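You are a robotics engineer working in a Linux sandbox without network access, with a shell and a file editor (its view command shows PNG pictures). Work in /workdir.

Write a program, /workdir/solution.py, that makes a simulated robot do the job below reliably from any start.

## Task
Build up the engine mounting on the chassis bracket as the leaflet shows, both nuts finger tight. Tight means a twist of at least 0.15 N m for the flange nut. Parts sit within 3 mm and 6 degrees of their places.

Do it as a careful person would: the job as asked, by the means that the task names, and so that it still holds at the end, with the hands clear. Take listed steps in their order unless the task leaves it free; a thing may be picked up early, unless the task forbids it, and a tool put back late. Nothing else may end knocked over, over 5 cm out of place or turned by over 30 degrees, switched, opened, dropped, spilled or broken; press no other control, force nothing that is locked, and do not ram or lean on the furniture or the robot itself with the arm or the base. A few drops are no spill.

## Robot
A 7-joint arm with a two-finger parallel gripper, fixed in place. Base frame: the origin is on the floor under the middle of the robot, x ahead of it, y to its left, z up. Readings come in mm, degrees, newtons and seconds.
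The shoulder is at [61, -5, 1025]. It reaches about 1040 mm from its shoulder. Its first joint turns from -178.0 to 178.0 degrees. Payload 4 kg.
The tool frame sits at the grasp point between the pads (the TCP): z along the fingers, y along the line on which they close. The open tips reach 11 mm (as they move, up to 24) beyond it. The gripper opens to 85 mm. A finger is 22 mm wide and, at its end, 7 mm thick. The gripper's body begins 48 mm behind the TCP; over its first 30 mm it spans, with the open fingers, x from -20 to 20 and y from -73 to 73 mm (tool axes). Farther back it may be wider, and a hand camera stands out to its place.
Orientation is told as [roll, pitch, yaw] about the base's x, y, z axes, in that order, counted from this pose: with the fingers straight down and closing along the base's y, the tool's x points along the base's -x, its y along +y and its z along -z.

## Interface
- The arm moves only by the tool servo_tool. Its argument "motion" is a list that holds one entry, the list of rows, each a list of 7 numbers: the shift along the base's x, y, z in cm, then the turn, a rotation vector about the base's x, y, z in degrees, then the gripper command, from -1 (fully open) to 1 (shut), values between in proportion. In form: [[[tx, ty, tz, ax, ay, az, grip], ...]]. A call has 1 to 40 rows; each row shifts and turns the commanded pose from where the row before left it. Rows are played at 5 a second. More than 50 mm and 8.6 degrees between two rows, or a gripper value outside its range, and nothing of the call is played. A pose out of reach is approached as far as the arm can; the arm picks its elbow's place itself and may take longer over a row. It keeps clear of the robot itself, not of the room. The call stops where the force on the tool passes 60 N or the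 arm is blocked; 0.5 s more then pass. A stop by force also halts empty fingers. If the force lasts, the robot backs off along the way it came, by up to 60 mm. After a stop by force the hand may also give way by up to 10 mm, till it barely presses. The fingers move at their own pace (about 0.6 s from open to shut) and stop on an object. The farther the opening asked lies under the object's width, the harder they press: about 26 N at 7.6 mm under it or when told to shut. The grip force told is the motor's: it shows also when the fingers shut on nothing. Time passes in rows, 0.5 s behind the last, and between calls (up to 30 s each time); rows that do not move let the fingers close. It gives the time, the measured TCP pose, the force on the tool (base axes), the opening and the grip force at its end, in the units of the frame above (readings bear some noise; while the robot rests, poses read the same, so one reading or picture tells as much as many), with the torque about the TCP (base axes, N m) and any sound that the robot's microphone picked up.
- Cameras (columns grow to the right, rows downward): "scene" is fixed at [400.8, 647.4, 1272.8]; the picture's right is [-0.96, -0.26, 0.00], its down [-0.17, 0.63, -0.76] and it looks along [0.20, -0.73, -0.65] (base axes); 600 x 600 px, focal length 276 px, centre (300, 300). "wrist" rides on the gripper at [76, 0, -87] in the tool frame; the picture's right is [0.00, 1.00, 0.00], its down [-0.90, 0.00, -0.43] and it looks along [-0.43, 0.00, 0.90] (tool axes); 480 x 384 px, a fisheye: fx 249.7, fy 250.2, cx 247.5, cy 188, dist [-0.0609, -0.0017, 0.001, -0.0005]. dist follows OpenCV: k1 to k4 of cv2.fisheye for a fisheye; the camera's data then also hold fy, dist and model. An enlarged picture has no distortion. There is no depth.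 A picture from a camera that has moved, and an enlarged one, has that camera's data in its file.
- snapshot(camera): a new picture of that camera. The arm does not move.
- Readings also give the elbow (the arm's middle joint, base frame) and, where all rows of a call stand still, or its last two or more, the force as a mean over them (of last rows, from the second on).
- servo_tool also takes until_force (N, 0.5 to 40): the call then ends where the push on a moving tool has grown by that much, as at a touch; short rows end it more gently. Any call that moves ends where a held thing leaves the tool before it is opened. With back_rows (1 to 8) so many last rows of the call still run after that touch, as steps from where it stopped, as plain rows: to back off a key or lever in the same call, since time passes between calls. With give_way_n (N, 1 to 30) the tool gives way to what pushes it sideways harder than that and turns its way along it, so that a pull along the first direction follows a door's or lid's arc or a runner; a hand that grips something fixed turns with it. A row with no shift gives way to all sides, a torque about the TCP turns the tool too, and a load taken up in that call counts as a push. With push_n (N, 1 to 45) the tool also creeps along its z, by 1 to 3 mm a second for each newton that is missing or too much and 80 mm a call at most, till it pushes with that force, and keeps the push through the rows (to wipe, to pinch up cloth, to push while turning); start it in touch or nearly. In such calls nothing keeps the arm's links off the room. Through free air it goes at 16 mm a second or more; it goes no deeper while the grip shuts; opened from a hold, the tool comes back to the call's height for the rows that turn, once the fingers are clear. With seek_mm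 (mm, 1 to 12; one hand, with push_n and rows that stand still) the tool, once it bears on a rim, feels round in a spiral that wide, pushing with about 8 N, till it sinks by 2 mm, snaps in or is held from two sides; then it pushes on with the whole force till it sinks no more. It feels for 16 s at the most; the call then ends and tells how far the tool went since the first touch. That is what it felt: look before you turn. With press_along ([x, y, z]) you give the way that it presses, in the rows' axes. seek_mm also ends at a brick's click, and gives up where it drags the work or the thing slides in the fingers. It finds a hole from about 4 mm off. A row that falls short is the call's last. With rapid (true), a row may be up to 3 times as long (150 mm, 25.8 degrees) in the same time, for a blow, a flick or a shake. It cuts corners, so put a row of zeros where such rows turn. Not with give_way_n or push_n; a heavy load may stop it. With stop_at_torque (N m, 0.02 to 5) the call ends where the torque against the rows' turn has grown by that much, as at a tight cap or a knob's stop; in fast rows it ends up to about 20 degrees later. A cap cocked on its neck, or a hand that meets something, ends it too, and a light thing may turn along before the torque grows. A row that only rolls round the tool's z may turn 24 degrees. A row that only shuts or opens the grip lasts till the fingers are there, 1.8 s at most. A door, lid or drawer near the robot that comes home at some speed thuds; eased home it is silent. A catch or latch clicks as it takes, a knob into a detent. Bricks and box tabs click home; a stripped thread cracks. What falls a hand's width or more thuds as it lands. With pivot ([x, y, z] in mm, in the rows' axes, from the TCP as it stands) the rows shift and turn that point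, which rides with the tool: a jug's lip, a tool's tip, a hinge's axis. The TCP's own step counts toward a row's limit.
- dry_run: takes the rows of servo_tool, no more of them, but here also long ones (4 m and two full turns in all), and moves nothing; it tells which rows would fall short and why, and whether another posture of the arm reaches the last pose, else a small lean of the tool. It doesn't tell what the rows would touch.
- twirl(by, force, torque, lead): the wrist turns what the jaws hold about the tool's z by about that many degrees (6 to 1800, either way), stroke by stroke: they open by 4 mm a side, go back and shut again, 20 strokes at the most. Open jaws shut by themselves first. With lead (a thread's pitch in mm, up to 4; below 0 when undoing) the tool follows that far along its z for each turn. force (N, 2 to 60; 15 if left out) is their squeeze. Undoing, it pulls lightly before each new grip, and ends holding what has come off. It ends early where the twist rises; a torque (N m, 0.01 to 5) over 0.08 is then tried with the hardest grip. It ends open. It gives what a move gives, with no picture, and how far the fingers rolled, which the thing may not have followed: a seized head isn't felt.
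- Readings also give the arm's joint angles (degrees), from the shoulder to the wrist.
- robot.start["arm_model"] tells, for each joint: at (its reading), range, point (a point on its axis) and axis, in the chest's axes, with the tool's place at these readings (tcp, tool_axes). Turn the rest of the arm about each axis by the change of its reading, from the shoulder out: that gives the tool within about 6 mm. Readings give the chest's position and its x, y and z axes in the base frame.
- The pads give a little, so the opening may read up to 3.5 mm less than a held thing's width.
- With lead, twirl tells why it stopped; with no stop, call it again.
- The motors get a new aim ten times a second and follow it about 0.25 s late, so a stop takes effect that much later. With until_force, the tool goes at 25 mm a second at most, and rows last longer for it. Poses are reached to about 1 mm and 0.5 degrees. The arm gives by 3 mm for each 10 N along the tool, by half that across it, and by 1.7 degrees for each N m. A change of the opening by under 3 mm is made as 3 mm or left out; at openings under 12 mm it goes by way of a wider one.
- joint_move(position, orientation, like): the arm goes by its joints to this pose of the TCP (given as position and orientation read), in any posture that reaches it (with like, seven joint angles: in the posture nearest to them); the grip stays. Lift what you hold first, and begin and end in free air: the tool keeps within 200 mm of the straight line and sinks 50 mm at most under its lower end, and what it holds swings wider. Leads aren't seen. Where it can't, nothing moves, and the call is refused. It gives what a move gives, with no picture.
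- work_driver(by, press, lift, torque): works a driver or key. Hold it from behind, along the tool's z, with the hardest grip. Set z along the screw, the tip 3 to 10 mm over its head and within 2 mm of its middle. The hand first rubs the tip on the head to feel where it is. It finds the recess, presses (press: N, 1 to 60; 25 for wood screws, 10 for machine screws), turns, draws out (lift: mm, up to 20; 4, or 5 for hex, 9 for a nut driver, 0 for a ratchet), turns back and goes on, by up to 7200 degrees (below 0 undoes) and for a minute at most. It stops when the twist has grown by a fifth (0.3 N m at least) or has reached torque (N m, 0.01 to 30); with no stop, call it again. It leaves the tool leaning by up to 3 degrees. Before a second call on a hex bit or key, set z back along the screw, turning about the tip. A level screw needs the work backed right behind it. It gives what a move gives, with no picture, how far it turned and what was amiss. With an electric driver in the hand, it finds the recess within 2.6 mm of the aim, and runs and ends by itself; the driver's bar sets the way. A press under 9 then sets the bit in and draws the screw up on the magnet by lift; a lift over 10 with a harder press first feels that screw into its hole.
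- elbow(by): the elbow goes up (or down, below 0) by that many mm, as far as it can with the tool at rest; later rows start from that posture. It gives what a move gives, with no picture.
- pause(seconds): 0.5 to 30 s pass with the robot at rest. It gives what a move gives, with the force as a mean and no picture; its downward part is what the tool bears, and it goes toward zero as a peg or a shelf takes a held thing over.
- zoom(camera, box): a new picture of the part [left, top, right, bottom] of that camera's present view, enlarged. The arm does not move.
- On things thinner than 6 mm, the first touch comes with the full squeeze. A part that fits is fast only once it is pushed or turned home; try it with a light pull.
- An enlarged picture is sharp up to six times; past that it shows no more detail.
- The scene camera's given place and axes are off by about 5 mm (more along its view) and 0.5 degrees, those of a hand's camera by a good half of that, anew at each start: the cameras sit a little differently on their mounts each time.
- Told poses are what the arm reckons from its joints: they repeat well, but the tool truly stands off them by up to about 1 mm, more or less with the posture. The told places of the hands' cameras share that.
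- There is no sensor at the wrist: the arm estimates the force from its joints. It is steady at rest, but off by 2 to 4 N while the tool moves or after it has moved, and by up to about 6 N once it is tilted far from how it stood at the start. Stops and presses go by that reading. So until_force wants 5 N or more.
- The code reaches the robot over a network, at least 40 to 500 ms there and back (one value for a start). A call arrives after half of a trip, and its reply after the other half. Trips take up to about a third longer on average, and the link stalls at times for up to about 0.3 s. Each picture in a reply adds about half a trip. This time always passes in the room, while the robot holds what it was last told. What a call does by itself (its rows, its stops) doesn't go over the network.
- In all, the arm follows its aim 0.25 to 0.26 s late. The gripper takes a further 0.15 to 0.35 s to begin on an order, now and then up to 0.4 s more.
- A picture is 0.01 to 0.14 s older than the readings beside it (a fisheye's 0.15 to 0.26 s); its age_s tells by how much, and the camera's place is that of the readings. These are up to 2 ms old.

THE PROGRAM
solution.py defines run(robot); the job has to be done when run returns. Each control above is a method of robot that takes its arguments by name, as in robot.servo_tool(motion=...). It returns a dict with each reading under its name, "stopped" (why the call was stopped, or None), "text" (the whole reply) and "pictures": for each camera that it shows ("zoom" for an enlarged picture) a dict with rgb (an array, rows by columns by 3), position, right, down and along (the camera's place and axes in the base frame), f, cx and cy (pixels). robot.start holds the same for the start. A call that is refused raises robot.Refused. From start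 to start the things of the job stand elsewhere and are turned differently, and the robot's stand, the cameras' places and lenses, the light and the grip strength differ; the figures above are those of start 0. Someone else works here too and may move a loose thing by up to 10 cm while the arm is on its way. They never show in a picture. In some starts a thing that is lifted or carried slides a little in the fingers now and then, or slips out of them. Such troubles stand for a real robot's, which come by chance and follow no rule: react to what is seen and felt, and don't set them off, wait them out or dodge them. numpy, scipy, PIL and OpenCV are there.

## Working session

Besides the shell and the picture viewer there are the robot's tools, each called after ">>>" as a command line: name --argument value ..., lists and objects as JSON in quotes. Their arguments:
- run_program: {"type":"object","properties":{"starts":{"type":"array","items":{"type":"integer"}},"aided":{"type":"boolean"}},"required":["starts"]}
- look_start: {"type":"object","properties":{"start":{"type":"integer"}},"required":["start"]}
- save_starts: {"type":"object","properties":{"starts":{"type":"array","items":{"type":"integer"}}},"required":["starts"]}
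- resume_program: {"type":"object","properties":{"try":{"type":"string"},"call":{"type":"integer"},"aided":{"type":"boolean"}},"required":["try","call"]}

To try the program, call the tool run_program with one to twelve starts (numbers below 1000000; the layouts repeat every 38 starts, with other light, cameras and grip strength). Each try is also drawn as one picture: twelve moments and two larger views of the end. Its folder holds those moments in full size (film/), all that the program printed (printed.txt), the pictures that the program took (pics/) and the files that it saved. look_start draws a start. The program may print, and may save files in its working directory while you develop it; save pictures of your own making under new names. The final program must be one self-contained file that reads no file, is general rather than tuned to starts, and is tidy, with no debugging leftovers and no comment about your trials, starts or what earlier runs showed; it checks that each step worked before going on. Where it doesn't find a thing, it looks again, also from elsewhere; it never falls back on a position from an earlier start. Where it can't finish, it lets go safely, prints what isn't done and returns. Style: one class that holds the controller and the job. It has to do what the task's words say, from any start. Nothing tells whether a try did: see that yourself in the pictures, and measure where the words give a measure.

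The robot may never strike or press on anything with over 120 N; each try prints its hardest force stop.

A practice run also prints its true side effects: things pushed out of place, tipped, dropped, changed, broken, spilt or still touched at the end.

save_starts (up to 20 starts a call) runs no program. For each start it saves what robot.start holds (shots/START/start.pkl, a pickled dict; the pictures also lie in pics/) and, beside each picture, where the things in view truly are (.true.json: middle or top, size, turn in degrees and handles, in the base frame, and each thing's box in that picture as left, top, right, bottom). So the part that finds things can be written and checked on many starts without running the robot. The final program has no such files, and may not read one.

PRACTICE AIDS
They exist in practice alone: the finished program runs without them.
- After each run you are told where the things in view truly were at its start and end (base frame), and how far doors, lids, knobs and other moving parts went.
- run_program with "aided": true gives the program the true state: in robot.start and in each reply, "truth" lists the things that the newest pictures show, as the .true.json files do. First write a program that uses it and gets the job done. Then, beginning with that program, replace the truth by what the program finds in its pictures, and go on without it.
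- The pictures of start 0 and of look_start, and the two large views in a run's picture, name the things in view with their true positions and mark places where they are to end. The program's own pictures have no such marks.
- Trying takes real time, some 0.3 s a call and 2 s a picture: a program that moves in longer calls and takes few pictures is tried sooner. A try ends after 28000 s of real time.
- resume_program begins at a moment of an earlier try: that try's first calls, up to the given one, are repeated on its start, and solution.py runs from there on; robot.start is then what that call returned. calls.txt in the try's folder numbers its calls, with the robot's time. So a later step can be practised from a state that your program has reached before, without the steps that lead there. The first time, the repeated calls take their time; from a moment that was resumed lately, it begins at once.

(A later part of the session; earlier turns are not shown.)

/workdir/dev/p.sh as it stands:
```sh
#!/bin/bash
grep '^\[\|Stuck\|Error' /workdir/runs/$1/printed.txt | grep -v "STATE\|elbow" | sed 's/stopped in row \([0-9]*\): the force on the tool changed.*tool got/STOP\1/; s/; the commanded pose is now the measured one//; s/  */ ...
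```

```bash
cd /workdir && python dev/an.py 036 | cut -c1-190 | grep -v "placing"
```

```text
== 036_start76 grip 37.1 plans 14 scans 17 bracket ['0.75']
   [243] fit9 cup up 0.62 shift [ 2.78 -0.29 0. ] turn [0. 0. 0.] w 72.0
   [310] plan sleeve [865.93 20.81 719.67] tilt 0.0 reach 808 twist -22 (26, 18, 16)
   [623] gap 40.97 [0.0, 1.1, 0.2] STOP11
   [631] fit44 rubber up 0.42 shift [ -7.09 0.22 -14.06] turn [0. 0. 0.] w 70.0
   [631] sits rubber up 1 31 False
   [778] fit52 foot 0.34 shift [2.23 6.02 0. ] turn [ 0. 0. -0.24] w 28.4
   [958] fit67 rubber down 0.39 shift [-0.05 0.13 0.02] turn [0. 0. 0.] w 64.0
   [1006] gap 19.57 [1.8, 0.4, -0.9] STOP11
   [1050] fit79 cup down 0.41 shift [-2.89 -0.01 0.24] turn [0. 0. 0.] w 70.0
   [1129] fit86 cup down 0.45 shift [-2.72 -0.06 0. ] turn [0. 0. 0.] w 70.4
   [1518] fit101 nut 0.4 shift [ 5.53 -0.97 -0. ] turn [0. 0. 0.] w 37.2
   twirl 3.27 None 720.0 | 3.37 None 720.0 | 0.57 T 375.0 | -1.23 T 22.0 | 3.57 None 720.0 | 2.87 None 720.0 | -0.03 T 374.0 | -0.73 T 22.0
== 036_start77 grip 22.1 plans 14 scans 15 bracket ['0.58', '0.74']
   [122] fit1 cup up 0.57 shift [2.59 0.19 0.01] turn [0. 0. 0.] w 72.1
   [178] fit7 cup up 0.61 shift [ 2.95 0.02 -0.01] turn [0. 0. 0.] w 70.7
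   [451] fit37 rubber up 0.08 shift [-6.18 4.19 0.01] turn [0. 0. 0.] w 64.9
   [451] fit38 rubber up 0.06 shift [-3.41 6.9 0.01] turn [0. 0. 0.] w 64.9
   [532] fit47 foot 0.44 shift [ 6.93 1.51 -0.03] turn [-0.02 -0.01 -4.48] w 27.5
   [597] fit53 rubber down 0.43 shift [ 0.02 -0.43 -0. ] turn [0. 0. 0.] w 64.9
   [663] fit60 rubber down 0.46 shift [-0.14 -0.31 -0. ] turn [0. 0. 0.] w 64.3
   [740] fit68 cup down 0.41 shift [-2.56 -0.15 0.01] turn [0. 0. 0.] w 70.4
   [805] fit75 cup down 0.37 shift [-3.32 0. 0.29] turn [0. 0. 0.] w 70.4
   [1154] fit90 nut 0.39 shift [ 4.97 -0.32 -0.01] turn [0. 0. 0.] w 37.7
   twirl 4.01 None 720.0 | 2.81 None 720.0 | 2.01 T 375.0 | 0.31 T 60.0 | 3.71 None 720.0 | 3.31 None 720.0 | 2.01 T 365.0 | -0.59 T 21.0
== 036_start78 grip 30.2 plans 14 scans 15 bracket ['0.73']
   [104] fit1 cup up 0.63 shift [3.25 0.2 0.01] turn [0. 0. 0.] w 72.0
   [161] fit7 cup up 0.61 shift [ 2.2 -0.23 0.2 ] turn [0. 0. 0.] w 71.5
   [486] fit45 foot 0.26 shift [-15.41 -22.86 0.01] turn [ 0. -0. -0.6] w 28.0
   [486] fit46 foot 0.08 shift [7.47 5.08 0. ] turn [-0. 0. 1.71] w 28.0
   [505] fit48 foot 0.32 shift [ 3.21 6.59 -0. ] turn [ 0. -0. -0.54] w 28.0
   [560] fit53 rubber down 0.43 shift [ 0.52 -0.09 -0. ] turn [0. 0. 0.] w 64.0
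   [635] fit61 rubber down 0.43 shift [ 0.96 0.23 -0.25] turn [0. 0. 0.] w 64.0
   [694] fit68 cup down 0.44 shift [-1.7 -0.14 0.01] turn [0. 0. 0.] w 70.7
   [749] fit75 cup down 0.49 shift [-0.04 -0.05 -0.01] turn [0. 0. 0.] w 70.4
   [808] fit82 nut 0.48 shift [ 0.45 -0.08 0. ] turn [0. 0. 0.] w 36.8
   twirl 2.45 None 720.0 | 3.35 None 720.0 | 2.15 T 349.0 | -0.45 T 2.0 | 2.65 None 720.0 | 2.15 None 720.0 | 1.75 T 339.0 | -0.55 T 2.0
== 036_start79 grip 22.0 plans 13 scans 14 bracket ['0.79']
   [144] fit1 cup up 0.54 shift [2.65 0.17 0. ] turn [0. 0. 0.] w 72.0
   [224] fit8 cup up 0.6 shift [ 2.85 -0.09 0.01] turn [0. 0. 0.] w 70.8
   [614] fit41 foot 0.29 shift [ 2.96 -0.42 -0.01] turn [ 0.01 -0.01 4.43] w 28.0
   [693] fit47 rubber down 0.43 shift [-0.07 0.07 0. ] turn [0. 0. 0.] w 64.5
   [778] fit54 rubber down 0.44 shift [-0.21 -0.02 0. ] turn [0. 0. 0.] w 64.0
   [821] gap -2.2 [-0.9, -0.9, 8.4] None
   [868] fit62 cup down 0.38 shift [-2.36 0.38 -0. ] turn [0. 0. 0.] w 70.0
   [947] fit68 cup down 0.32 shift [-2.07 -0.85 0.56] turn [0. 0. 0.] w 70.0
   [1327] fit86 nut 0.32 shift [ 3.07 0.21 -0.26] turn [0. 0. 0.] w 37.5
   twirl 3.28 None 720.0 | 3.58 None 720.0 | 1.48 T 374.0 | 0.18 T 22.0 | 2.98 None 720.0 | 3.38 None 720.0 | 1.08 T 349.0 | -0.12 T 2.0
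== 036_start80 grip 36.4 plans 14 scans 15 bracket ['0.79']
   [extra] servo_tool {'stops so far': 1}
   [1] short [ -80.8 452.7 1062.51] [ -81.3 452.7 1028.8] stopped in row 2: the arm was blocked (arm near the robot's body); the commanded pose is now the measured one [93.5, 25.1, -21.4, 79
   [extra] servo_tool {'stops so far': 2}
   [2] short [ -81.3 452.7 1062.51] [ -80.9 452.7 1027.7] stopped in row 1: the arm was blocked (arm near the robot's body); the commanded pose is now the measured one [93.4, 25.2, -21.5, 79
   [extra] servo_tool {'stops so far': 3}
   [3] short [ -80.9 452.7 1062.51] [ -81.2 452.7 1033.1] stopped in row 2: the arm was blocked (arm near the robot's body); the commanded pose is now the measured one [93.2, 25.0, -21.9, 78
   [extra] servo_tool {'stops so far': 3}
   [extra] servo_tool {'stops so far': 3}
   [extra] servo_tool {'out of reach, approached as far as the arm can': "row 2 (row 2: the arm would meet the robot's body; short by 20.0 mm and 2.0 degrees)", 'stops so far': 3}
   [16] short [-253.62 295.8 1062.51] [ -78.3 332. 1060.3] None [174.8, -11.1, 53.4, 112.4, 12.8, 57.3, -11.4] [-0.7, 1.0, -2.8]
   [extra] servo_tool {'out of reach, approached as far as the arm can': "row 1 (row 1: the arm would meet the robot's body; short by 36.0 mm and 4.0 degrees)", 'stops so far': 3}
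   [17] short [-253.62 295.8 1062.51] [ -78. 332.3 1060.3] None [174.8, -11.2, 53.5, 112.4, 12.7, 57.3, -11.3] [-0.6, 0.9, -2.7]
   [extra] servo_tool {'out of reach, approached as far as the arm can': "row 1 (row 1: the arm would meet the robot's body; short by 36.0 mm and 4.0 degrees)", 'stops so far': 3}
   [18] short [-253.62 295.8 1062.51] [ -78.1 332.3 1060.3] None [174.8, -11.2, 53.5, 112.4, 12.7, 57.3, -11.3] [-0.5, 0.9, -2.6]
   [extra] servo_tool {'out of reach, approached as far as the arm can': "row 1 (row 1: the arm would meet the robot's body; short by 35.0 mm and 5.0 degrees)", 'stops so far': 3}
   [20] short [-217.57 330.45 1062.51] [ -78. 332.3 1060.3] None [174.8, -11.2, 53.5, 112.4, 12.7, 57.3, -11.3] [-0.6, 0.9, -2.9]
   [extra] servo_tool {'out of reach, approached as far as the arm can': "row 1 (row 1: the arm would meet the robot's body; short by 35.0 mm and 5.0 degrees)", 'stops so far': 3}
   [21] short [-217.57 330.45 1062.51] [ -78. 332.3 1060.3] None [174.8, -11.2, 53.5, 112.4, 12.7, 57.3, -11.3] [-0.5, 0.9, -2.7]
   [extra] servo_tool {'out of reach, approached as far as the arm can': "row 1 (row 1: the arm would meet the robot's body; short by 35.0 mm and 5.0 degrees)", 'stops so far': 3}
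   [22] short [-217.57 330.45 1062.51] [ -78. 332.3 1060.3] None [174.7, -11.2, 53.5, 112.4, 12.7, 57.3, -11.3] [-0.5, 0.9, -2.7]
   [extra] servo_tool {'stops so far': 3}
   [extra] servo_tool {'stops so far': 3}
   [extra] servo_tool {'stops so far': 3}
   [extra] servo_tool {'out of reach, approached as far as the arm can': "row 3 (row 3: the arm would meet the robot's body; short by 19.0 mm and 0.0 degrees)", 'stops so far': 3}
   [42] short [ 218.87 386.94 1002.21] [ 218.1 386.2 1021.4] None [109.9, 14.2, 53.0, 100.7, -13.8, 63.3, 12.4] [0.6, 0.5, -1.8]
   [extra] servo_tool {'stops so far': 3}
   [extra] servo_tool {'stops so far': 3}
   [extra] servo_tool {'out of reach, approached as far as the arm can': "row 1 (row 1: the arm would meet the robot's body; short by 12.0 mm and 0.0 degrees)", 'stops so far': 3}
   [46] short [ 258.84 368.54 1002.21] [ 227.6 383.1 1001.9] None [102.0, 14.2, 44.7, 103.0, -12.6, 59.5, 11.9] [0.9, 1.9, -2.5]
   [extra] servo_tool {'out of reach, approached as far as the arm can': "row 1 (row 1: the arm would meet the robot's body; short by 34.0 mm and 0.0 degrees)", 'stops so far': 3}
   [47] short [ 258.84 368.54 1002.21] [ 227.7 383.2 1001.9] None [102.0, 14.2, 44.7, 103.0, -12.6, 59.4, 11.8] [0.9, 1.9, -2.5]
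   [extra] servo_tool {'out of reach, approached as far as the arm can': "row 1 (row 1: the arm would meet the robot's body; short by 34.0 mm and 0.0 degrees)", 'stops so far': 3}
   [48] short [ 258.84 368.54 1002.21] [ 227.7 383.2 1001.9] None [102.0, 14.2, 44.7, 103.0, -12.6, 59.4, 11.8] [0.9, 2.0, -2.4]
   [extra] servo_tool {'out of reach, approached as far as the arm can': "row 1 (row 1: the arm would meet the robot's body; short by 38.0 mm and 4.0 degrees)", 'stops so far': 3}
   [50] short [ 377.48 401.36 1002.21] [ 227.7 383.3 1001.9] None [102.0, 14.2, 44.7, 103.0, -12.6, 59.4, 11.8] [0.9, 1.9, -2.4]
   [extra] servo_tool {'out of reach, approached as far as the arm can': "row 1 (row 1: the arm would meet the robot's body; short by 38.0 mm and 4.0 degrees)", 'stops so far': 3}
   [51] short [ 377.48 401.36 1002.21] [ 227.7 383.2 1001.9] None [102.0, 14.2, 44.7, 103.0, -12.6, 59.4, 11.8] [0.8, 2.0, -2.3]
   [extra] servo_tool {'out of reach, approached as far as the arm can': "row 1 (row 1: the arm would meet the robot's body; short by 38.0 mm and 4.0 degrees)", 'stops so far': 3}
   [52] short [ 377.48 401.36 1002.21] [ 227.7 383.3 1001.9] None [102.0, 14.2, 44.7, 103.0, -12.6, 59.4, 11.8] [0.9, 2.0, -2.5]
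   [extra] servo_tool {'out of reach, approached as far as the arm can': "row 1 (row 1: the arm would meet the robot's body; short by 37.0 mm and 3.0 degrees)", 'stops so far': 3}
   [53] short [ 410.99 372.85 1002.21] [ 227.7 383.3 1001.9] None [102.0, 14.2, 44.7, 103.0, -12.6, 59.4, 11.8] [0.7, 2.0, -2.5]
   [extra] servo_tool {'out of reach, approached as far as the arm can': "row 1 (row 1: the arm would meet the robot's body; short by 37.0 mm and 3.0 degrees)", 'stops so far': 3}
   [54] short [ 410.99 372.85 1002.21] [ 227.7 383.2 1001.9] None [102.0, 14.2, 44.7, 103.0, -12.6, 59.4, 11.8] [0.9, 2.1, -2.4]
   [extra] servo_tool {'out of reach, approached as far as the arm can': "row 1 (row 1: the arm would meet the robot's body; short by 37.0 mm and 3.0 degrees)", 'stops so far': 3}
   [55] short [ 410.99 372.85 1002.21] [ 227.7 383.2 1001.9] None [102.0, 14.2, 44.7, 103.0, -12.6, 59.4, 11.8] [0.8, 2.0, -2.4]
   [extra] servo_tool {'out of reach, approached as far as the arm can': "row 1 (row 1: the arm would meet the robot's body; short by 37.0 mm and 5.0 degrees)", 'stops so far': 3}
   [57] short [ 329.56 497.59 1001.9 ] [ 228.7 384.2 1001.9] None [101.8, 14.1, 44.7, 103.2, -12.7, 58.9, 12.0] [-0.8, 2.9, -3.8]
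   [extra] servo_tool {'out of reach, approached as far as the arm can': "row 1 (row 1: the arm would meet the robot's body; short by 38.0 mm and 6.0 degrees)", 'stops so far': 3}
   [58] short [ 329.56 497.59 1001.9 ] [ 228.8 384. 1001.9] None [101.8, 14.1, 44.7, 103.2, -12.7, 58.9, 12.0] [0.0, 3.0, -2.9]
   [extra] servo_tool {'out of reach, approached as far as the arm can': "row 1 (row 1: the arm would meet the robot's body; short by 38.0 mm and 6.0 degrees)", 'stops so far': 3}
   [59] short [ 329.56 497.59 1001.9 ] [ 228.8 384. 1001.9] None [101.8, 14.1, 44.7, 103.2, -12.7, 58.9, 12.0] [0.0, 3.0, -2.9]
   [extra] servo_tool {'out of reach, approached as far as the arm can': "row 1 (row 1: the arm would meet the robot's body; short by 33.0 mm and 4.0 degrees)", 'stops so far': 3}
   [61] short [ 367.57 475.42 1001.9 ] [ 228.8 384. 1001.9] None [101.8, 14.1, 44.7, 103.2, -12.7, 58.9, 12.0] [0.0, 3.0, -2.9]
   [extra] servo_tool {'out of reach, approached as far as the arm can': "row 1 (row 1: the arm would meet the robot's body; short by 33.0 mm and 4.0 degrees)", 'stops so far': 3}
   [62] short [ 367.57 475.42 1001.9 ] [ 228.8 384. 1001.9] None [101.8, 14.1, 44.7, 103.2, -12.7, 58.9, 12.0] [-0.1, 2.9, -2.9]
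   [extra] servo_tool {'out of reach, approached as far as the arm can': "row 1 (row 1: the arm would meet the robot's body; short by 33.0 mm and 4.0 degrees)", 'stops so far': 3}
   [63] short [ 367.57 475.42 1001.9 ] [ 228.8 384. 1001.9] None [101.8, 14.1, 44.7, 103.2, -12.7, 58.9, 12.0] [0.0, 2.9, -3.0]
   [extra] servo_tool {'stops so far': 3}
   [extra] servo_tool {'stops so far': 3}
   [extra] servo_tool {'stops so far': 3}
   [extra] servo_tool {'stops so far': 3}
   [extra] servo_tool {'stops so far': 3}
   [extra] servo_tool {'stops so far': 3}
   [extra] servo_tool {'stops so far': 3}
   [extra] servo_tool {'stops so far': 3}
   [extra] servo_tool {'stops so far': 3}
   [extra] servo_tool {'stops so far': 3}
   [extra] servo_tool {'stops so far': 3}
   [extra] servo_tool {'stops so far': 3}
   [extra] servo_tool {'stops so far': 3}
   [extra] servo_tool {'stops so far': 3}
   [extra] servo_tool {'stops so far': 3}
   [extra] servo_tool {'stops so far': 3}
   [extra] servo_tool {'stops so far': 3}
   [extra] servo_tool {'stops so far': 3}
   [extra] servo_tool {'stops so far': 3}
   [extra] servo_tool {'stops so far': 3}
   [extra] servo_tool {'stops so far': 3}
   [extra] servo_tool {'stops so far': 3}
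   [extra] servo_tool {'stops so far': 3}
   [extra] servo_tool {'stops so far': 3}
   [extra] servo_tool {'stops so far': 3}
   [extra] servo_tool {'stops so far': 3}
   [extra] servo_tool {'stops so far': 3}
   [extra] servo_tool {'stops so far': 3}
   [extra] servo_tool {'stops so far': 3}
   [extra] servo_tool {'stops so far': 3}
   [extra] servo_tool {'stops so far': 3}
   [extra] servo_tool {'stops so far': 3}
   [extra] servo_tool {'stops so far': 3}
   [extra] servo_tool {'stops so far': 3}
   [extra] servo_tool {'stops so far': 3}
   [extra] servo_tool {'stops so far': 3}
   [extra] servo_tool {'stops so far': 3}
   [extra] servo_tool {'stops so far': 3}
   [extra] servo_tool {'stops so far': 3}
   [extra] servo_tool {'stops so far': 3}
   [extra] servo_tool {'stops so far': 3}
   [extra] servo_tool {'stops so far': 3}
   [extra] servo_tool {'stops so far': 3}
   [extra] servo_tool {'stops so far': 3}
   [extra] servo_tool {'stops so far': 3}
   [extra] servo_tool {'stops so far': 3}
   [extra] servo_tool {'stops so far': 3}
   [extra] servo_tool {'stops so far': 3}
   [extra] servo_tool {'stops so far': 3}
   [extra] servo_tool {'stops so far': 3}
   [extra] servo_tool {'stops so far': 3}
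   [extra] servo_tool {'stops so far': 3}
   [extra] servo_tool {'stops so far': 3}
   [extra] servo_tool {'stops so far': 3}
   [extra] servo_tool {'stops so far': 3}
   [extra] servo_tool {'stops so far': 3}
   [extra] servo_tool {'stops so far': 3}
   [extra] servo_tool {'stops so far': 3}
   [extra] servo_tool {'stops so far': 3}
   [extra] servo_tool {'stops so far': 3}
   [extra] servo_tool {'stops so far': 3}
   [extra] servo_tool {'stops so far': 3}
   [extra] servo_tool {'stops so far': 3}
   [extra] servo_tool {'stops so far': 3}
   [extra] servo_tool {'stops so far': 3}
   [extra] servo_tool {'stops so far': 3}
   [extra] servo_tool {'stops so far': 3}
   [extra] servo_tool {'stops so far': 3}
   [extra] servo_tool {'stops so far': 3}
   [extra] servo_tool {'stops so far': 3}
   [extra] servo_tool {'stops so far': 3}
   [extra] servo_tool {'stops so far': 3}
   [extra] servo_tool {'stops so far': 3}
   [extra] servo_tool {'stops so far': 3}
   [extra] servo_tool {'stops so far': 3}
   [extra] servo_tool {'stops so far': 3}
   [extra] servo_tool {'stops so far': 3}
   [extra] servo_tool {'stops so far': 3}
   [extra] servo_tool {'stops so far': 3}
   [extra] servo_tool {'stops so far': 3}
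   [extra] servo_tool {'stops so far': 3}
   [extra] servo_tool {'stops so far': 3}
< truncated lines 190-386 >
..._tool {'stops so far': 3}
   [extra] servo_tool {'stops so far': 3}
   [extra] servo_tool {'stops so far': 3}
   [736] fit64 cup down 0.06 shift [-1.94 -1.5 0.51] turn [0. 0. 0.] w 69.9
   [736] fit65 cup down 0.05 shift [-4.21 -2.02 1.11] turn [0. 0. 0.] w 69.9
   [extra] servo_tool {'stops so far': 3}
   [extra] servo_tool {'stops so far': 3}
   [extra] servo_tool {'stops so far': 3}
   [extra] servo_tool {'stops so far': 3}
   [extra] servo_tool {'stops so far': 3}
   [756] fit67 cup down 0.36 shift [-2.54 0.36 -0. ] turn [0. 0. 0.] w 69.9
   [extra] servo_tool {'stops so far': 3}
   [extra] servo_tool {'stops so far': 3}
   [extra] servo_tool {'stops so far': 3}
   [extra] servo_tool {'stops so far': 3}
   [extra] servo_tool {'stops so far': 3}
   [extra] servo_tool {'stops so far': 3}
   [extra] servo_tool {'stops so far': 3}
   [extra] servo_tool {'stops so far': 3}
   [extra] servo_tool {'stops so far': 3}
   [extra] servo_tool {'stops so far': 3}
   [extra] servo_tool {'stops so far': 3}
   [extra] servo_tool {'stops so far': 3}
   [extra] servo_tool {'stops so far': 3}
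   [extra] servo_tool {'stops so far': 3}
   [extra] servo_tool {'stops so far': 3}
   [extra] servo_tool {'stops so far': 3}
   [extra] servo_tool {'stops so far': 3}
   [extra] servo_tool {'stops so far': 3}
   [extra] servo_tool {'stops so far': 3}
   [extra] servo_tool {'stops so far': 3}
   [extra] servo_tool {'stops so far': 3}
   [extra] servo_tool {'stops so far': 3}
   [extra] servo_tool {'stops so far': 3}
   [extra] servo_tool {'stops so far': 3}
   [extra] servo_tool {'stops so far': 3}
   [extra] servo_tool {'stops so far': 3}
   [extra] servo_tool {'stops so far': 3}
   [819] fit74 cup down 0.36 shift [-1.97 0.3 0.01] turn [0. 0. 0.] w 70.5
   [extra] servo_tool {'stops so far': 3}
   [extra] servo_tool {'stops so far': 3}
   [extra] servo_tool {'stops so far': 3}
   [extra] servo_tool {'stops so far': 3}
   [extra] servo_tool {'stops so far': 3}
   [extra] servo_tool {'stops so far': 3}
   [extra] servo_tool {'stops so far': 3}
   [extra] servo_tool {'stops so far': 3}
   [extra] servo_tool {'stops so far': 3}
   [extra] servo_tool {'stops so far': 3}
   [extra] servo_tool {'stops so far': 3}
   [extra] servo_tool {'stops so far': 3}
   [extra] servo_tool {'stops so far': 3}
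   [extra] servo_tool {'stops so far': 3}
   [extra] servo_tool {'stops so far': 3}
   [extra] servo_tool {'stops so far': 3}
   [extra] servo_tool {'stops so far': 3}
   [extra] servo_tool {'stops so far': 3}
   [extra] servo_tool {'stops so far': 3}
   [extra] servo_tool {'stops so far': 3}
   [extra] servo_tool {'stops so far': 3}
   [extra] servo_tool {'stops so far': 3}
   [extra] servo_tool {'stops so far': 3}
   [extra] servo_tool {'stops so far': 3}
   [extra] servo_tool {'stops so far': 3}
   [extra] servo_tool {'stops so far': 3}
   [extra] servo_tool {'stops so far': 3}
   [extra] servo_tool {'stops so far': 3}
   [extra] servo_tool {'stops so far': 3}
   [extra] servo_tool {'stops so far': 3}
   [extra] servo_tool {'stops so far': 3}
   [890] fit82 nut 0.48 shift [-0.47 -0.16 0. ] turn [0. 0. 0.] w 36.7
   [extra] servo_tool {'stops so far': 3}
   [extra] servo_tool {'stops so far': 3}
   [extra] servo_tool {'stops so far': 3}
   [extra] servo_tool {'stops so far': 3}
   [extra] servo_tool {'stops so far': 3}
   [extra] servo_tool {'stops so far': 3}
   [extra] servo_tool {'stops so far': 3}
   [extra] servo_tool {'stops so far': 3}
   [extra] servo_tool {'stops so far': 3}
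   [extra] servo_tool {'stops so far': 3}
   [extra] servo_tool {'stops so far': 3}
   [extra] servo_tool {'stops so far': 3}
   [extra] servo_tool {'stops so far': 3}
   [extra] servo_tool {'stops so far': 3}
   [extra] servo_tool {'stops so far': 3}
   [extra] servo_tool {'stops so far': 3}
   [extra] servo_tool {'stops so far': 3}
   [extra] servo_tool {'stops so far': 3}
   [extra] servo_tool {'stops so far': 3}
   [extra] servo_tool {'stops so far': 3}
   [extra] servo_tool {'stops so far': 3}
   [extra] servo_tool {'stops so far': 3}
   [extra] servo_tool {'stops so far': 3}
   [extra] servo_tool {'stops so far': 3}
   [extra] servo_tool {'stops so far': 3}
   [extra] servo_tool {'stops so far': 3}
   [extra] servo_tool {'stops so far': 3}
   [extra] servo_tool {'stops so far': 3}
   [extra] servo_tool {'stops so far': 3}
   [extra] servo_tool {'stops so far': 3}
   [extra] servo_tool {'stops so far': 3}
   [extra] servo_tool {'stops so far': 3}
   [extra] servo_tool {'stops so far': 3}
   [extra] servo_tool {'stops so far': 3}
   [extra] servo_tool {'stops so far': 3}
   [extra] servo_tool {'stops so far': 3}
   [extra] servo_tool {'stops so far': 3}
   [extra] servo_tool {'stops so far': 3}
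   [extra] servo_tool {'stops so far': 3}
   [extra] servo_tool {'stops so far': 3}
   [extra] servo_tool {'stops so far': 3}
   [extra] servo_tool {'stops so far': 3}
   [extra] servo_tool {'stops so far': 3}
   [extra] servo_tool {'stops so far': 3}
   [extra] servo_tool {'stops so far': 3}
   [extra] servo_tool {'stops so far': 3}
   [extra] servo_tool {'stops so far': 3}
   [extra] servo_tool {'stops so far': 3}
   [extra] servo_tool {'stops so far': 3}
   [extra] servo_tool {'stops so far': 3}
   [extra] servo_tool {'stops so far': 3}
   [extra] servo_tool {'stops so far': 3}
   [extra] servo_tool {'stops so far': 3}
   [extra] servo_tool {'stops so far': 3}
   [extra] servo_tool {'stops so far': 3}
   [extra] servo_tool {'stops so far': 3}
   [extra] servo_tool {'stops so far': 3}
   [extra] servo_tool {'stops so far': 3}
   [extra] servo_tool {'stops so far': 3}
   [extra] servo_tool {'stops so far': 3}
   [extra] servo_tool {'stops so far': 3}
   [extra] servo_tool {'stops so far': 3}
   [extra] servo_tool {'stops so far': 3}
   [extra] servo_tool {'stops so far': 3}
   [1178] fit90 nut 0.41 shift [4.95 0.54 0.02] turn [0. 0. 0.] w 37.5
   [extra] servo_tool {'stops so far': 3}
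   [extra] servo_tool {'stops so far': 3}
   [extra] servo_tool {'stops so far': 3}
   [extra] servo_tool {'stops so far': 3}
   [extra] servo_tool {'stops so far': 3}
   [extra] servo_tool {'stops so far': 3}
   [extra] servo_tool {'stops so far': 3}
   [extra] servo_tool {'stops so far': 3}
   [extra] servo_tool {'stops so far': 3}
   [extra] servo_tool {'stops so far': 3}
   [extra] servo_tool {'stops so far': 3}
   [extra] servo_tool {'stops so far': 3}
   [extra] servo_tool {'stops so far': 3}
   [extra] servo_tool {'stops so far': 3}
   [extra] servo_tool {'stops so far': 3}
   [extra] servo_tool {'stops so far': 3}
   [extra] servo_tool {'stops so far': 3}
   [extra] servo_tool {'stops so far': 3}
   [extra] servo_tool {'stops so far': 3}
   [extra] servo_tool {'stops so far': 3}
   [extra] servo_tool {'stops so far': 3}
   [extra] servo_tool {'stops so far': 3}
   [extra] servo_tool {'stops so far': 3}
   [extra] servo_tool {'stops so far': 3}
   [extra] servo_tool {'stops so far': 3}
   [extra] servo_tool {'stops so far': 3}
   [extra] servo_tool {'stops so far': 3}
   [extra] servo_tool {'stops so far': 3}
   [extra] servo_tool {'stops so far': 3}
   [extra] servo_tool {'stops so far': 3}
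   [extra] servo_tool {'stops so far': 3}
   [extra] servo_tool {'stops so far': 3}
   [extra] servo_tool {'stops so far': 3}
   [extra] servo_tool {'stops so far': 3}
   [extra] servo_tool {'stops so far': 3}
   [extra] servo_tool {'stops so far': 3}
   [extra] servo_tool {'stops so far': 3}
   [extra] servo_tool {'stops so far': 3}
   [extra] servo_tool {'stops so far': 3}
   [extra] servo_tool {'stops so far': 3}
   [extra] servo_tool {'stops so far': 3}
   [extra] servo_tool {'stops so far': 3}
   [extra] servo_tool {'stops so far': 3}
   [extra] servo_tool {'stops so far': 3}
   twirl {'stops so far': 3}  | 1.65 None 720.0 | {'stops so far': 3}  | 3.05 None 720.0 | {'stops so far': 3}  | 1.85 T 374.0 | {'stops so far': 3}  | -0.35 T 0.0 | {'stops so far': 3}  | 3
== 036_start81 grip 30.3 plans 13 scans 14 bracket ['0.7']
   [496] fit44 foot 0.37 shift [ 3.54 -1.05 0.01] turn [-0.01 0.02 6.29] w 27.7
   [559] fit51 rubber down 0.45 shift [ 0.07 -0.17 -0. ] turn [0. 0. 0.] w 64.0
   [633] fit59 rubber down 0.42 shift [ 0.07 -0.04 0. ] turn [0. 0. 0.] w 64.4
   [689] fit66 cup down 0.39 shift [-2.91 -0.47 0. ] turn [0. 0. 0.] w 70.0
   [759] fit74 cup down 0.36 shift [-2.26 0.19 0. ] turn [0. 0. 0.] w 70.0
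   [1084] fit89 nut 0.38 shift [ 5.42 -1.26 -0.01] turn [0. 0. 0.] w 37.3
   twirl 3.39 None 720.0 | 2.59 None 720.0 | 0.59 T 416.0 | -0.41 T 1.0 | 1.89 None 720.0 | 1.59 None 720.0 | 1.19 T 364.0 | -0.71 T 22.0
== 036_start82 grip 33.4 plans 13 scans 14 bracket ['0.73']
   [107] fit1 cup up 0.59 shift [ 2.51 -0.29 0. ] turn [0. 0. 0.] w 72.0
   [362] fit32 rubber up 0.79 shift [ 1.34 1.08 -1.41] turn [ 0.03 -0.08 0. ] w 45.2
   [472] fit45 foot 0.37 shift [ 6.08 -0.37 0.01] turn [-0.01 0. 6.07] w 28.0
   [533] fit51 rubber down 0.41 shift [-0.05 -0.59 -0. ] turn [0. 0. 0.] w 64.5
   [608] fit59 rubber down 0.38 shift [ 0.11 -0.13 0. ] turn [0. 0. 0.] w 64.5
   [663] fit66 cup down 0.33 shift [-4.48 0.17 1.2 ] turn [0. 0. 0.] w 70.5
   [725] fit74 cup down 0.41 shift [-3.07 -0.25 -0. ] turn [0. 0. 0.] w 70.8
   [793] fit82 nut 0.39 shift [ 5.74 -0.97 0. ] turn [0. 0. 0.] w 37.2
   [1054] fit89 nut 0.46 shift [-0.48 -0.37 0. ] turn [0. 0. 0.] w 37.2
   twirl 2.14 None 720.0 | 1.84 None 720.0 | 1.54 T 349.0 | -0.26 T 2.0 | 4.14 None 720.0 | 3.84 None 720.0 | 1.04 T 375.0 | -0.06 T 22.0
== 036_start83 grip 44.0 plans 13 scans 15 bracket ['0.76']
   [96] fit1 cup up 0.6 shift [ 3.17 -0.41 0. ] turn [0. 0. 0.] w 72.0
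   [163] fit8 cup up 0.58 shift [3.09 0.11 0. ] turn [0. 0. 0.] w 64.8
   [342] fit35 rubber up 0.49 shift [ 1.22 0.22 -0. ] turn [0. 0. 0.] w 64.3
   [354] short [462.28 314.45 749.61] [462.9 315.1 748.8] stopped in row 4: the held thing left the tool; the commanded pose is now the measured one [53.1, 50.3, 25.2, 93.6, -29.0, 42.6, -24
   [460] fit50 foot 0.41 shift [6.69 4.7 0.04] turn [ 0. 0. -1.01] w 27.6
   [512] fit56 rubber down 0.41 shift [0.25 0.08 0. ] turn [0. 0. 0.] w 64.0
   [584] fit70 rubber down 0.43 shift [-0.27 -0.18 0.07] turn [0. 0. 0.] w 64.0
   [639] fit79 cup down 0.37 shift [-2.22 0.31 0. ] turn [0. 0. 0.] w 70.8
   [702] fit87 cup down 0.45 shift [-2.61 -0.32 -0.22] turn [0. 0. 0.] w 70.3
   [755] fit94 nut 0.39 shift [ 4.72 -0.35 -0.01] turn [0. 0. 0.] w 37.2
   [1017] fit102 nut 0.41 shift [ 5.51 0.03 -0.01] turn [0. 0. 0.] w 37.2
   twirl 0.85 None 720.0 | 0.35 None 720.0 | -0.75 T 374.0 | -0.55 T 1.0 | 0.35 None 720.0 | 0.95 None 720.0 | 0.65 T 374.0 | 0.15 T 22.0
== 036_start84 grip 32.3 plans 17 scans 26 bracket ['0.78']
   [105] fit0 cup up 0.1 shift [-3.65 -5.05 0.02] turn [0. 0. 0.] w 72.4
   [105] fit1 cup up 0.12 shift [-4.1 -5.24 0.02] turn [0. 0. 0.] w 72.4
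   [125] fit3 cup up 0.61 shift [ 3.14 -0.37 -0. ] turn [0. 0. 0.] w 72.4
   [185] fit10 cup up 0.58 shift [ 3.06 -0.48 0.01] turn [0. 0. 0.] w 71.6
   [209] fit12 cup up 0.65 shift [ 2.74 -0.14 0. ] turn [0. 0. 0.] w 65.6
   [234] fit14 cup up 0.61 shift [ 3. 0.21 -0. ] turn [0. 0. 0.] w 65.6
   [375] fit31 sleeve 0.51 shift [-1.4 0.21 0.9 ] turn [-0.2 -6.17 0. ] w 18.0
   [375] fit32 sleeve 0.78 shift [-3.41 0.5 12.49] turn [-0.96 -0.32 -0. ] w 18.0
   [540] fit51 foot 0.33 shift [ 6.31 -0.36 -0.02] turn [ 0.02 -0.01 4.32] w 28.0
   [600] fit57 rubber down 0.39 shift [ 0.65 -0.05 0. ] turn [0. 0. 0.] w 64.0
   [616] DROPPED rubber down [-209.67 21.7 56.7 ]
   [670] fit60 rubber down 0.4 shift [-0.33 0.1 0. ] turn [0. 0. 0.] w 64.0
   [787] FAIL doubts 16 ([603.0, -9.0], 0.85) ([686.0, 82.0], 0.37) ([603.0, -9.0], 0.81) ([700.0, 71.0], 0.37) ([706.0, 82.0], 0.44) ([243.0, 480.0], 0.35) ([358.0, 406.0], 0.41)
   [811] fit67 cup up 0.34 shift [0.99 4.06 0. ] turn [0. 0. 0.] w 85.2
   [811] fit68 sleeve 0.14 shift [ 0.49 0.22 -0. ] turn [0. 0. 0.] w 85.2
   [811] fit69 rubber up 0.49 shift [ 0.53 0.23 -0. ] turn [0. 0. 0.] w 85.2
   [811] fit70 foot 0.11 shift [ 4.56 2.28 -0.01] turn [-0. 0. -0.69] w 85.2
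   [811] fit72 cup down 0.32 shift [0.85 3.23 0. ] turn [0. 0. 0.] w 85.2
   [811] fit73 nut 0.22 shift [ 0.83 1.45 -0. ] turn [0. 0. 0.] w 85.2
   [818] plan rubber down [603.54 -9.37 719.3 ] tilt 0.0 reach 539 twist 81 (-26, 48, 16)
   [829] fit75 rubber down 0.39 shift [ 0.49 -0.39 -0.24] turn [0. 0. 0.] w 64.4
   [900] fit83 cup down 0.38 shift [-3.11 0.45 0.54] turn [0. 0. 0.] w 70.8
   [922] fit85 cup down 0.93 shift [ 0.66 -0.77 2.79] turn [ 0.16 -0.07 -0. ] w 53.6
   [957] fit89 cup down 0.37 shift [-2.78 -0.48 -0.02] turn [0. 0. 0.] w 70.4
   [1018] fit97 nut 0.44 shift [ 5.01 -0.2 -0.01] turn [0. 0. 0.] w 37.2
   [1316] fit107 nut 0.69 shift [-0.27 -0.37 -1.18] turn [ 1.37 -3.64 0. ] w 19.2
   [1316] fit108 nut 0.69 shift [-0.19 -0.38 -1.34] turn [ 1.39 -3.8 -0. ] w 19.2
   [1316] fit109 nut 0.69 shift [-0.04 -0.42 -1.63] turn [ 1.48 -3.94 -0. ] w 19.2
   ['DROPPED rubber down [-210. 22. 57.]', 'FAIL doubts 16 ([603.0, -9.0], 0.85)', 'DONE 13'] ['309940']
   twirl 1.9 None 720.0 | 2.0 None 720.0 | 1.5 T 364.0 | -0.5 T 2.0 | 1.9 None 720.0 | 2.4 None 720.0 | 1.0 T 380.0 | -1.0 T 22.0
== 036_start88 grip 29.6 plans 14 scans 23 bracket ['0.69']
   [122] fit1 cup up 0.6 shift [ 3.35 -0.23 0.01] turn [0. 0. 0.] w 72.3
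   [194] plan cup up [929.72 -5.04 719.71] tilt 0.0 reach 866 twist -20 (33, 56, 16)
   [506] fit38 rubber up 0.07 shift [-4.13 0.01 -0.01] turn [0. 0. 0.] w 64.0
   [506] fit39 rubber up 0.07 shift [-1.3 -0.5 -0. ] turn [0. 0. 0.] w 64.0
   [602] fit49 foot 0.39 shift [ 6.71 4.26 -0. ] turn [-0. 0. -0.04] w 28.5
   [666] fit55 rubber down 0.48 shift [ 0.16 -0.58 0. ] turn [0. 0. 0.] w 64.3
   [692] gap 18.27 [0.5, 0.3, 0.7] STOP12
   [787] FAIL doubts 18 ([678.0, -84.0], 0.57) ([587.0, 259.0], 0.53) ([743.0, 40.0], 0.42) ([436.0, 331.0], 0.43) ([678.0, -84.0], 0.49) ([752.0, 31.0], 0.41) ([757.0, 39.0], 0.45) ([429.0,
   [812] fit61 cup up 0.31 shift [0.61 3.24 0.17] turn [0. 0. 0.] w 85.1
   [812] fit62 sleeve 0.13 shift [0.25 0.02 0.07] turn [0. 0. 0.] w 85.1
   [812] fit63 rubber up 0.39 shift [ 0.32 -0.31 0.09] turn [0. 0. 0.] w 85.1
   [812] fit64 foot 0.1 shift [-1.21 1.92 -0.34] turn [-1.01 0. 3.58] w 85.1
   [812] fit66 cup down 0.28 shift [2.13 1.38 0.6 ] turn [0. 0. 0.] w 85.1
   [812] fit67 nut 0.18 shift [ 0.35 -1.88 0.1 ] turn [0. 0. 0.] w 85.1
   [832] fit69 rubber down 0.33 shift [-0.85 -0.57 0. ] turn [0. 0. 0.] w 64.0
   [845] fit70 rubber down 0.31 shift [0.03 0.76 0. ] turn [0. 0. 0.] w 45.1
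   [919] fit77 cup down 0.46 shift [-3.39 -0.53 0. ] turn [0. 0. 0.] w 70.1
   [981] fit83 cup down 0.4 shift [-2.99 -0.31 -0. ] turn [0. 0. 0.] w 70.7
   [1330] fit97 nut 0.37 shift [4.75 0.46 0.01] turn [0. 0. 0.] w 37.1
   ['gap 18.0', 'FAIL doubts 18 ([678.0, -84.0], 0.57)', 'DONE 13'] ['303472']
   twirl 4.71 None 720.0 | 3.31 None 720.0 | 1.81 T 365.0 | -0.49 T 22.0 | 3.11 None 720.0 | 3.51 None 720.0 | 1.11 T 365.0 | -0.79 T 2.0
```

```bash
cd /workdir && dev/p.sh 036_start76 170 | grep -v "route\|jaws" | grep -B14 -A22 "sits rubber up 1 31 False"; echo ------; dev/p.sh 036_start84 200 | grep -v "route\|jaws" | grep -B6 -A45 "DROPPED" | head -70
```

```text
[553] fit36 rubber up 0.85 shift [ 0.13 -0.22 0.09]  w 70.8
[553] sits rubber up 0 31 True
[553] fit37 stud 0.71 shift [-0.05 0.11 0. ]  w 70.8
[575] detect rubber_up(-162,4)0.84 cup_down(-248,-6)0.97 rubber_down(-260,-117)0.77 nut(-287,59)0.82 nut(0,99)0.68
[575] plan rubber up [669.91 98.23 719.67] tilt 0.0 reach 620 twist 30 (0, 48, 16)
[588] fit38 rubber up 0.88 shift [-0.47 -0.13 0. ]  w 64.8
[588] fit39 rubber up 0.62 shift [0.5 0.08 0. ]  w 64.8
[602] fit40 rubber up 0.69 shift [0.02 0.35 0. ]  w 45.2
[604] placing 0.0 lean 0.0
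[612] fit41 rubber up 0.84 shift [-0.21 -0.42 0.49] turn [ 0.02 -0.63 0. ] w 45.2
[615] fit42 rubber up 0.83 shift [-0.3 0.23 0.36] turn [-0.01 0.05 -0. ] w 45.2
[617] fit43 rubber up 0.83 shift [ 0.07 -0.1 0.08] turn [ 0.07 -0.01 -0. ] w 45.2
[623] gap 40.97 [0.0, 1.1, 0.2] STOP11
[631] fit44 rubber up 0.42 shift [ -7.09 0.22 -14.06]  w 70.0
[631] sits rubber up 1 31 False
[641] detect foot(13,-121)0.87 cup_down(-249,-6)0.97 cup_down(258,15)0.91 rubber_down(-260,-117)0.73 nut(0,99)0.80
[641] changes0 [514. 244. 800.]
[666] exam0 rubber up [514.48 243.94 799.74] -> [513.14 245.61 799.35] tilt 16.87 score 0.89 cpu 22.39
[690] detect foot(14,-121)0.87 cup_down(-249,-6)0.96 cup_down(258,15)0.93 nut(0,99)0.80
[690] plan rubber up [510.08 246.52 788.82] tilt 16.87 reach 517 twist 16 (-8, 48, 16)
[702] fit45 rubber up 0.87 shift [-0.3 -0.08 0.06]  w 64.0
[702] fit46 rubber up 0.58 shift [ 0.3 -0.12 -0.01]  w 64.0
[718] fit47 rubber up 0.64 shift [-0.53 0.26 0. ]  w 48.0
[720] placing 0.0 lean 0.23
[728] fit48 rubber up 0.84 shift [-0.1 -0.08 0.65] turn [-0.32 -0.51 0. ] w 48.0
[734] gap -0.15 [0.8, 0.8, 1.6] STOP26
[742] fit49 rubber up 0.83 shift [-0.07 0.34 -0.34]  w 70.0
[742] sits rubber up 1 31 True
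[742] fit50 stud 0.69 shift [-0.22 0.02 -0. ]  w 70.0
[764] detect foot(13,-121)0.88 cup_down(258,15)0.91 rubber_down(234,-132)0.81 rubber_down(-260,-117)0.69
[764] plan foot [456.58 130.21 719.67] tilt 0.0 reach 420 twist -73 (0, 12, 16)
[778] fit51 foot 0.86 shift [ 0.16 -0.03 0. ] turn [ 0. 0. -0.01] w 28.4
[778] fit52 foot 0.34 shift [2.23 6.02 0. ] turn [ 0. 0. -0.24] w 28.4
[793] fit53 foot 0.87 shift [-0. 0.15 0. ] turn [ 0. 0. -0.01] w 12.0
[795] placing 0.0 lean 0.0
[801] fit54 foot 0.9 shift [-0.11 -0.08 0.6 ] turn [ 0.16 -0.02 0. ] w 12.0
[809] fit55 foot 0.91 shift [ 0.05 -0.07 0.1 ] turn [0.07 0.01 0. ] w 12.0
------
[590] detect cup_down(226,-41)0.96 rubber_down(253,-145)0.91 sleeve(360,-67)0.52
[590] plan rubber down [270.93 346.66 719.3 ] tilt 0.0 reach 401 twist 11 (0, 48, 16)
[600] fit56 rubber down 0.83 shift [ 0.54 -0.09 0. ]  w 64.0
[600] fit57 rubber down 0.39 shift [ 0.65 -0.05 0. ]  w 64.0
[612] fit58 rubber down 0.76 shift [-0.32 -0.1 0. ]  w 45.2
[613] placing 0.0 lean 0.1
[616] DROPPED rubber down [-209.67 21.7 56.7 ]
[622] detect cup_down(-244,-45)0.95 cup_down(226,-41)0.93 rubber_down(213,-138)0.92 nut(137,108)0.73
[622] changes0 [313. 322. 728.]
[643] exam0 rubber down [312.8 321.95 727.55] -> [303.55 323.87 729.85] tilt 0.11 score 0.88 cpu 13.31
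[660] detect cup_down(226,-41)0.96 rubber_down(213,-138)0.91
[660] plan rubber down [303.54 323.85 718.85] tilt 0.11 reach 400 twist 0 (0, 48, 16)
[670] fit59 rubber down 0.8 shift [-0.45 0.03 0. ]  w 64.0
[670] fit60 rubber down 0.4 shift [-0.33 0.1 0. ]  w 64.0
[677] fit61 rubber down 0.72 shift [-0.03 0.21 0. ]  w 45.2
[678] placing 0.0 lean 0.14
[686] fit62 rubber down 0.75 shift [ 0.14 -0.16 -0.58] turn [-0.64 -0.08 0. ] w 45.2
[692] fit63 rubber down 0.76 shift [ 0.15 -0.16 -0.14] turn [-0.08 0.05 0. ] w 45.2
[698] fit64 rubber down 0.75 shift [-0.06 0.17 0.13] turn [-0.07 -0.05 -0. ] w 45.2
[709] gap -0.17 [-1.3, -2.0, 3.4] STOP17
[715] fit65 rubber down 0.85 shift [-0.23 0.2 -0.12]  w 70.4
[715] sits rubber down 0 53 True
[715] fit66 stud 0.73 shift [-0.23 0.03 -0. ]  w 70.4
[729] detect cup_down(-244,-45)0.95 cup_down(226,-41)0.93 nut(137,108)0.73
[739] detect cup_down(-244,-45)0.95 nut(-201,168)0.73
[748] detect 
[757] detect 
[766] detect cup_down(-244,-44)0.89 nut(-201,168)0.81
[777] detect nut(136,108)0.87 nut(-201,167)0.76
[787] detect cup_down(227,-41)0.96 nut(136,107)0.80 sleeve(360,-63)0.58
[787] FAIL doubts 16 ([603.0, -9.0], 0.85) ([686.0, 82.0], 0.37) ([603.0, -9.0], 0.81) ([700.0, 71.0], 0.37) ([706.0, 82.0], 0.44) ([243.0, 480.0], 0.35) ([358.0, 406.0], 0.41)
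[811] fit67 cup up 0.34 shift [0.99 4.06 0. ]  w 85.2
[811] fit68 sleeve 0.14 shift [ 0.49 0.22 -0. ]  w 85.2
[811] fit69 rubber up 0.49 shift [ 0.53 0.23 -0. ]  w 85.2
[811] fit70 foot 0.11 shift [ 4.56 2.28 -0.01] turn [-0. 0. -0.69] w 85.2
[811] fit71 rubber down 0.84 shift [ 0.5 0.34 -0. ]  w 85.2
[811] fit72 cup down 0.32 shift [0.85 3.23 0. ]  w 85.2
[811] fit73 nut 0.22 shift [ 0.83 1.45 -0. ]  w 85.2
[818] detect cup_down(-244,-45)0.97
[818] plan rubber down [603.54 -9.37 719.3 ] tilt 0.0 reach 539 twist 81 (-26, 48, 16)
[829] fit74 rubber down 0.78 shift [ 0.25 -0.37 -0.12]  w 64.4
[829] fit75 rubber down 0.39 shift [ 0.49 -0.39 -0.24]  w 64.4
[841] fit76 rubber down 0.62 shift [ 0.16 -0.3 -0.08]  w 45.6
[842] placing 0.0 lean 25.9
[853] fit77 rubber down 0.78 shift [-0.8 -0.77 0.88] turn [ 0.25 -0.17 0. ] w 45.6
[859] fit78 rubber down 0.78 shift [ 0.18 -0.21 -0.09] turn [ 0.2 -0.01 -0. ] w 45.6
[862] fit79 rubber down 0.79 shift [-0.04 -0.08 -0.01] turn [0.11 0.04 0. ] w 45.6
[867] gap -0.42 [0.9, -0.3, 3.7] STOP17
[874] fit80 rubber down 0.82 shift [0.85 0.05 0.48]  w 70.8
[874] sits rubber down 1 53 True
[874] fit81 stud 0.72 shift [-0.09 -0.02 -0. ]  w 70.8
[888] detect cup_down(-244,-45)0.95 nut(-201,168)0.74
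--
[1472] twirl 2.4 None 720.0 29.2
[1520] twirl 1.0 torque for 380.0 29.2
[1525] fit117 nut 0.73 shift [-0.27 -0.03 0.04]  w 70.0
[1525] sits nut 1 78 True
[1544] twirl -1.0 torque for 22.0 33.2
[1552] DONE 13
['DROPPED rubber down [-210. 22. 57.]', 'FAIL doubts 16 ([603.0, -9.0], 0.85)', 'DONE 13'] ['309940']
```

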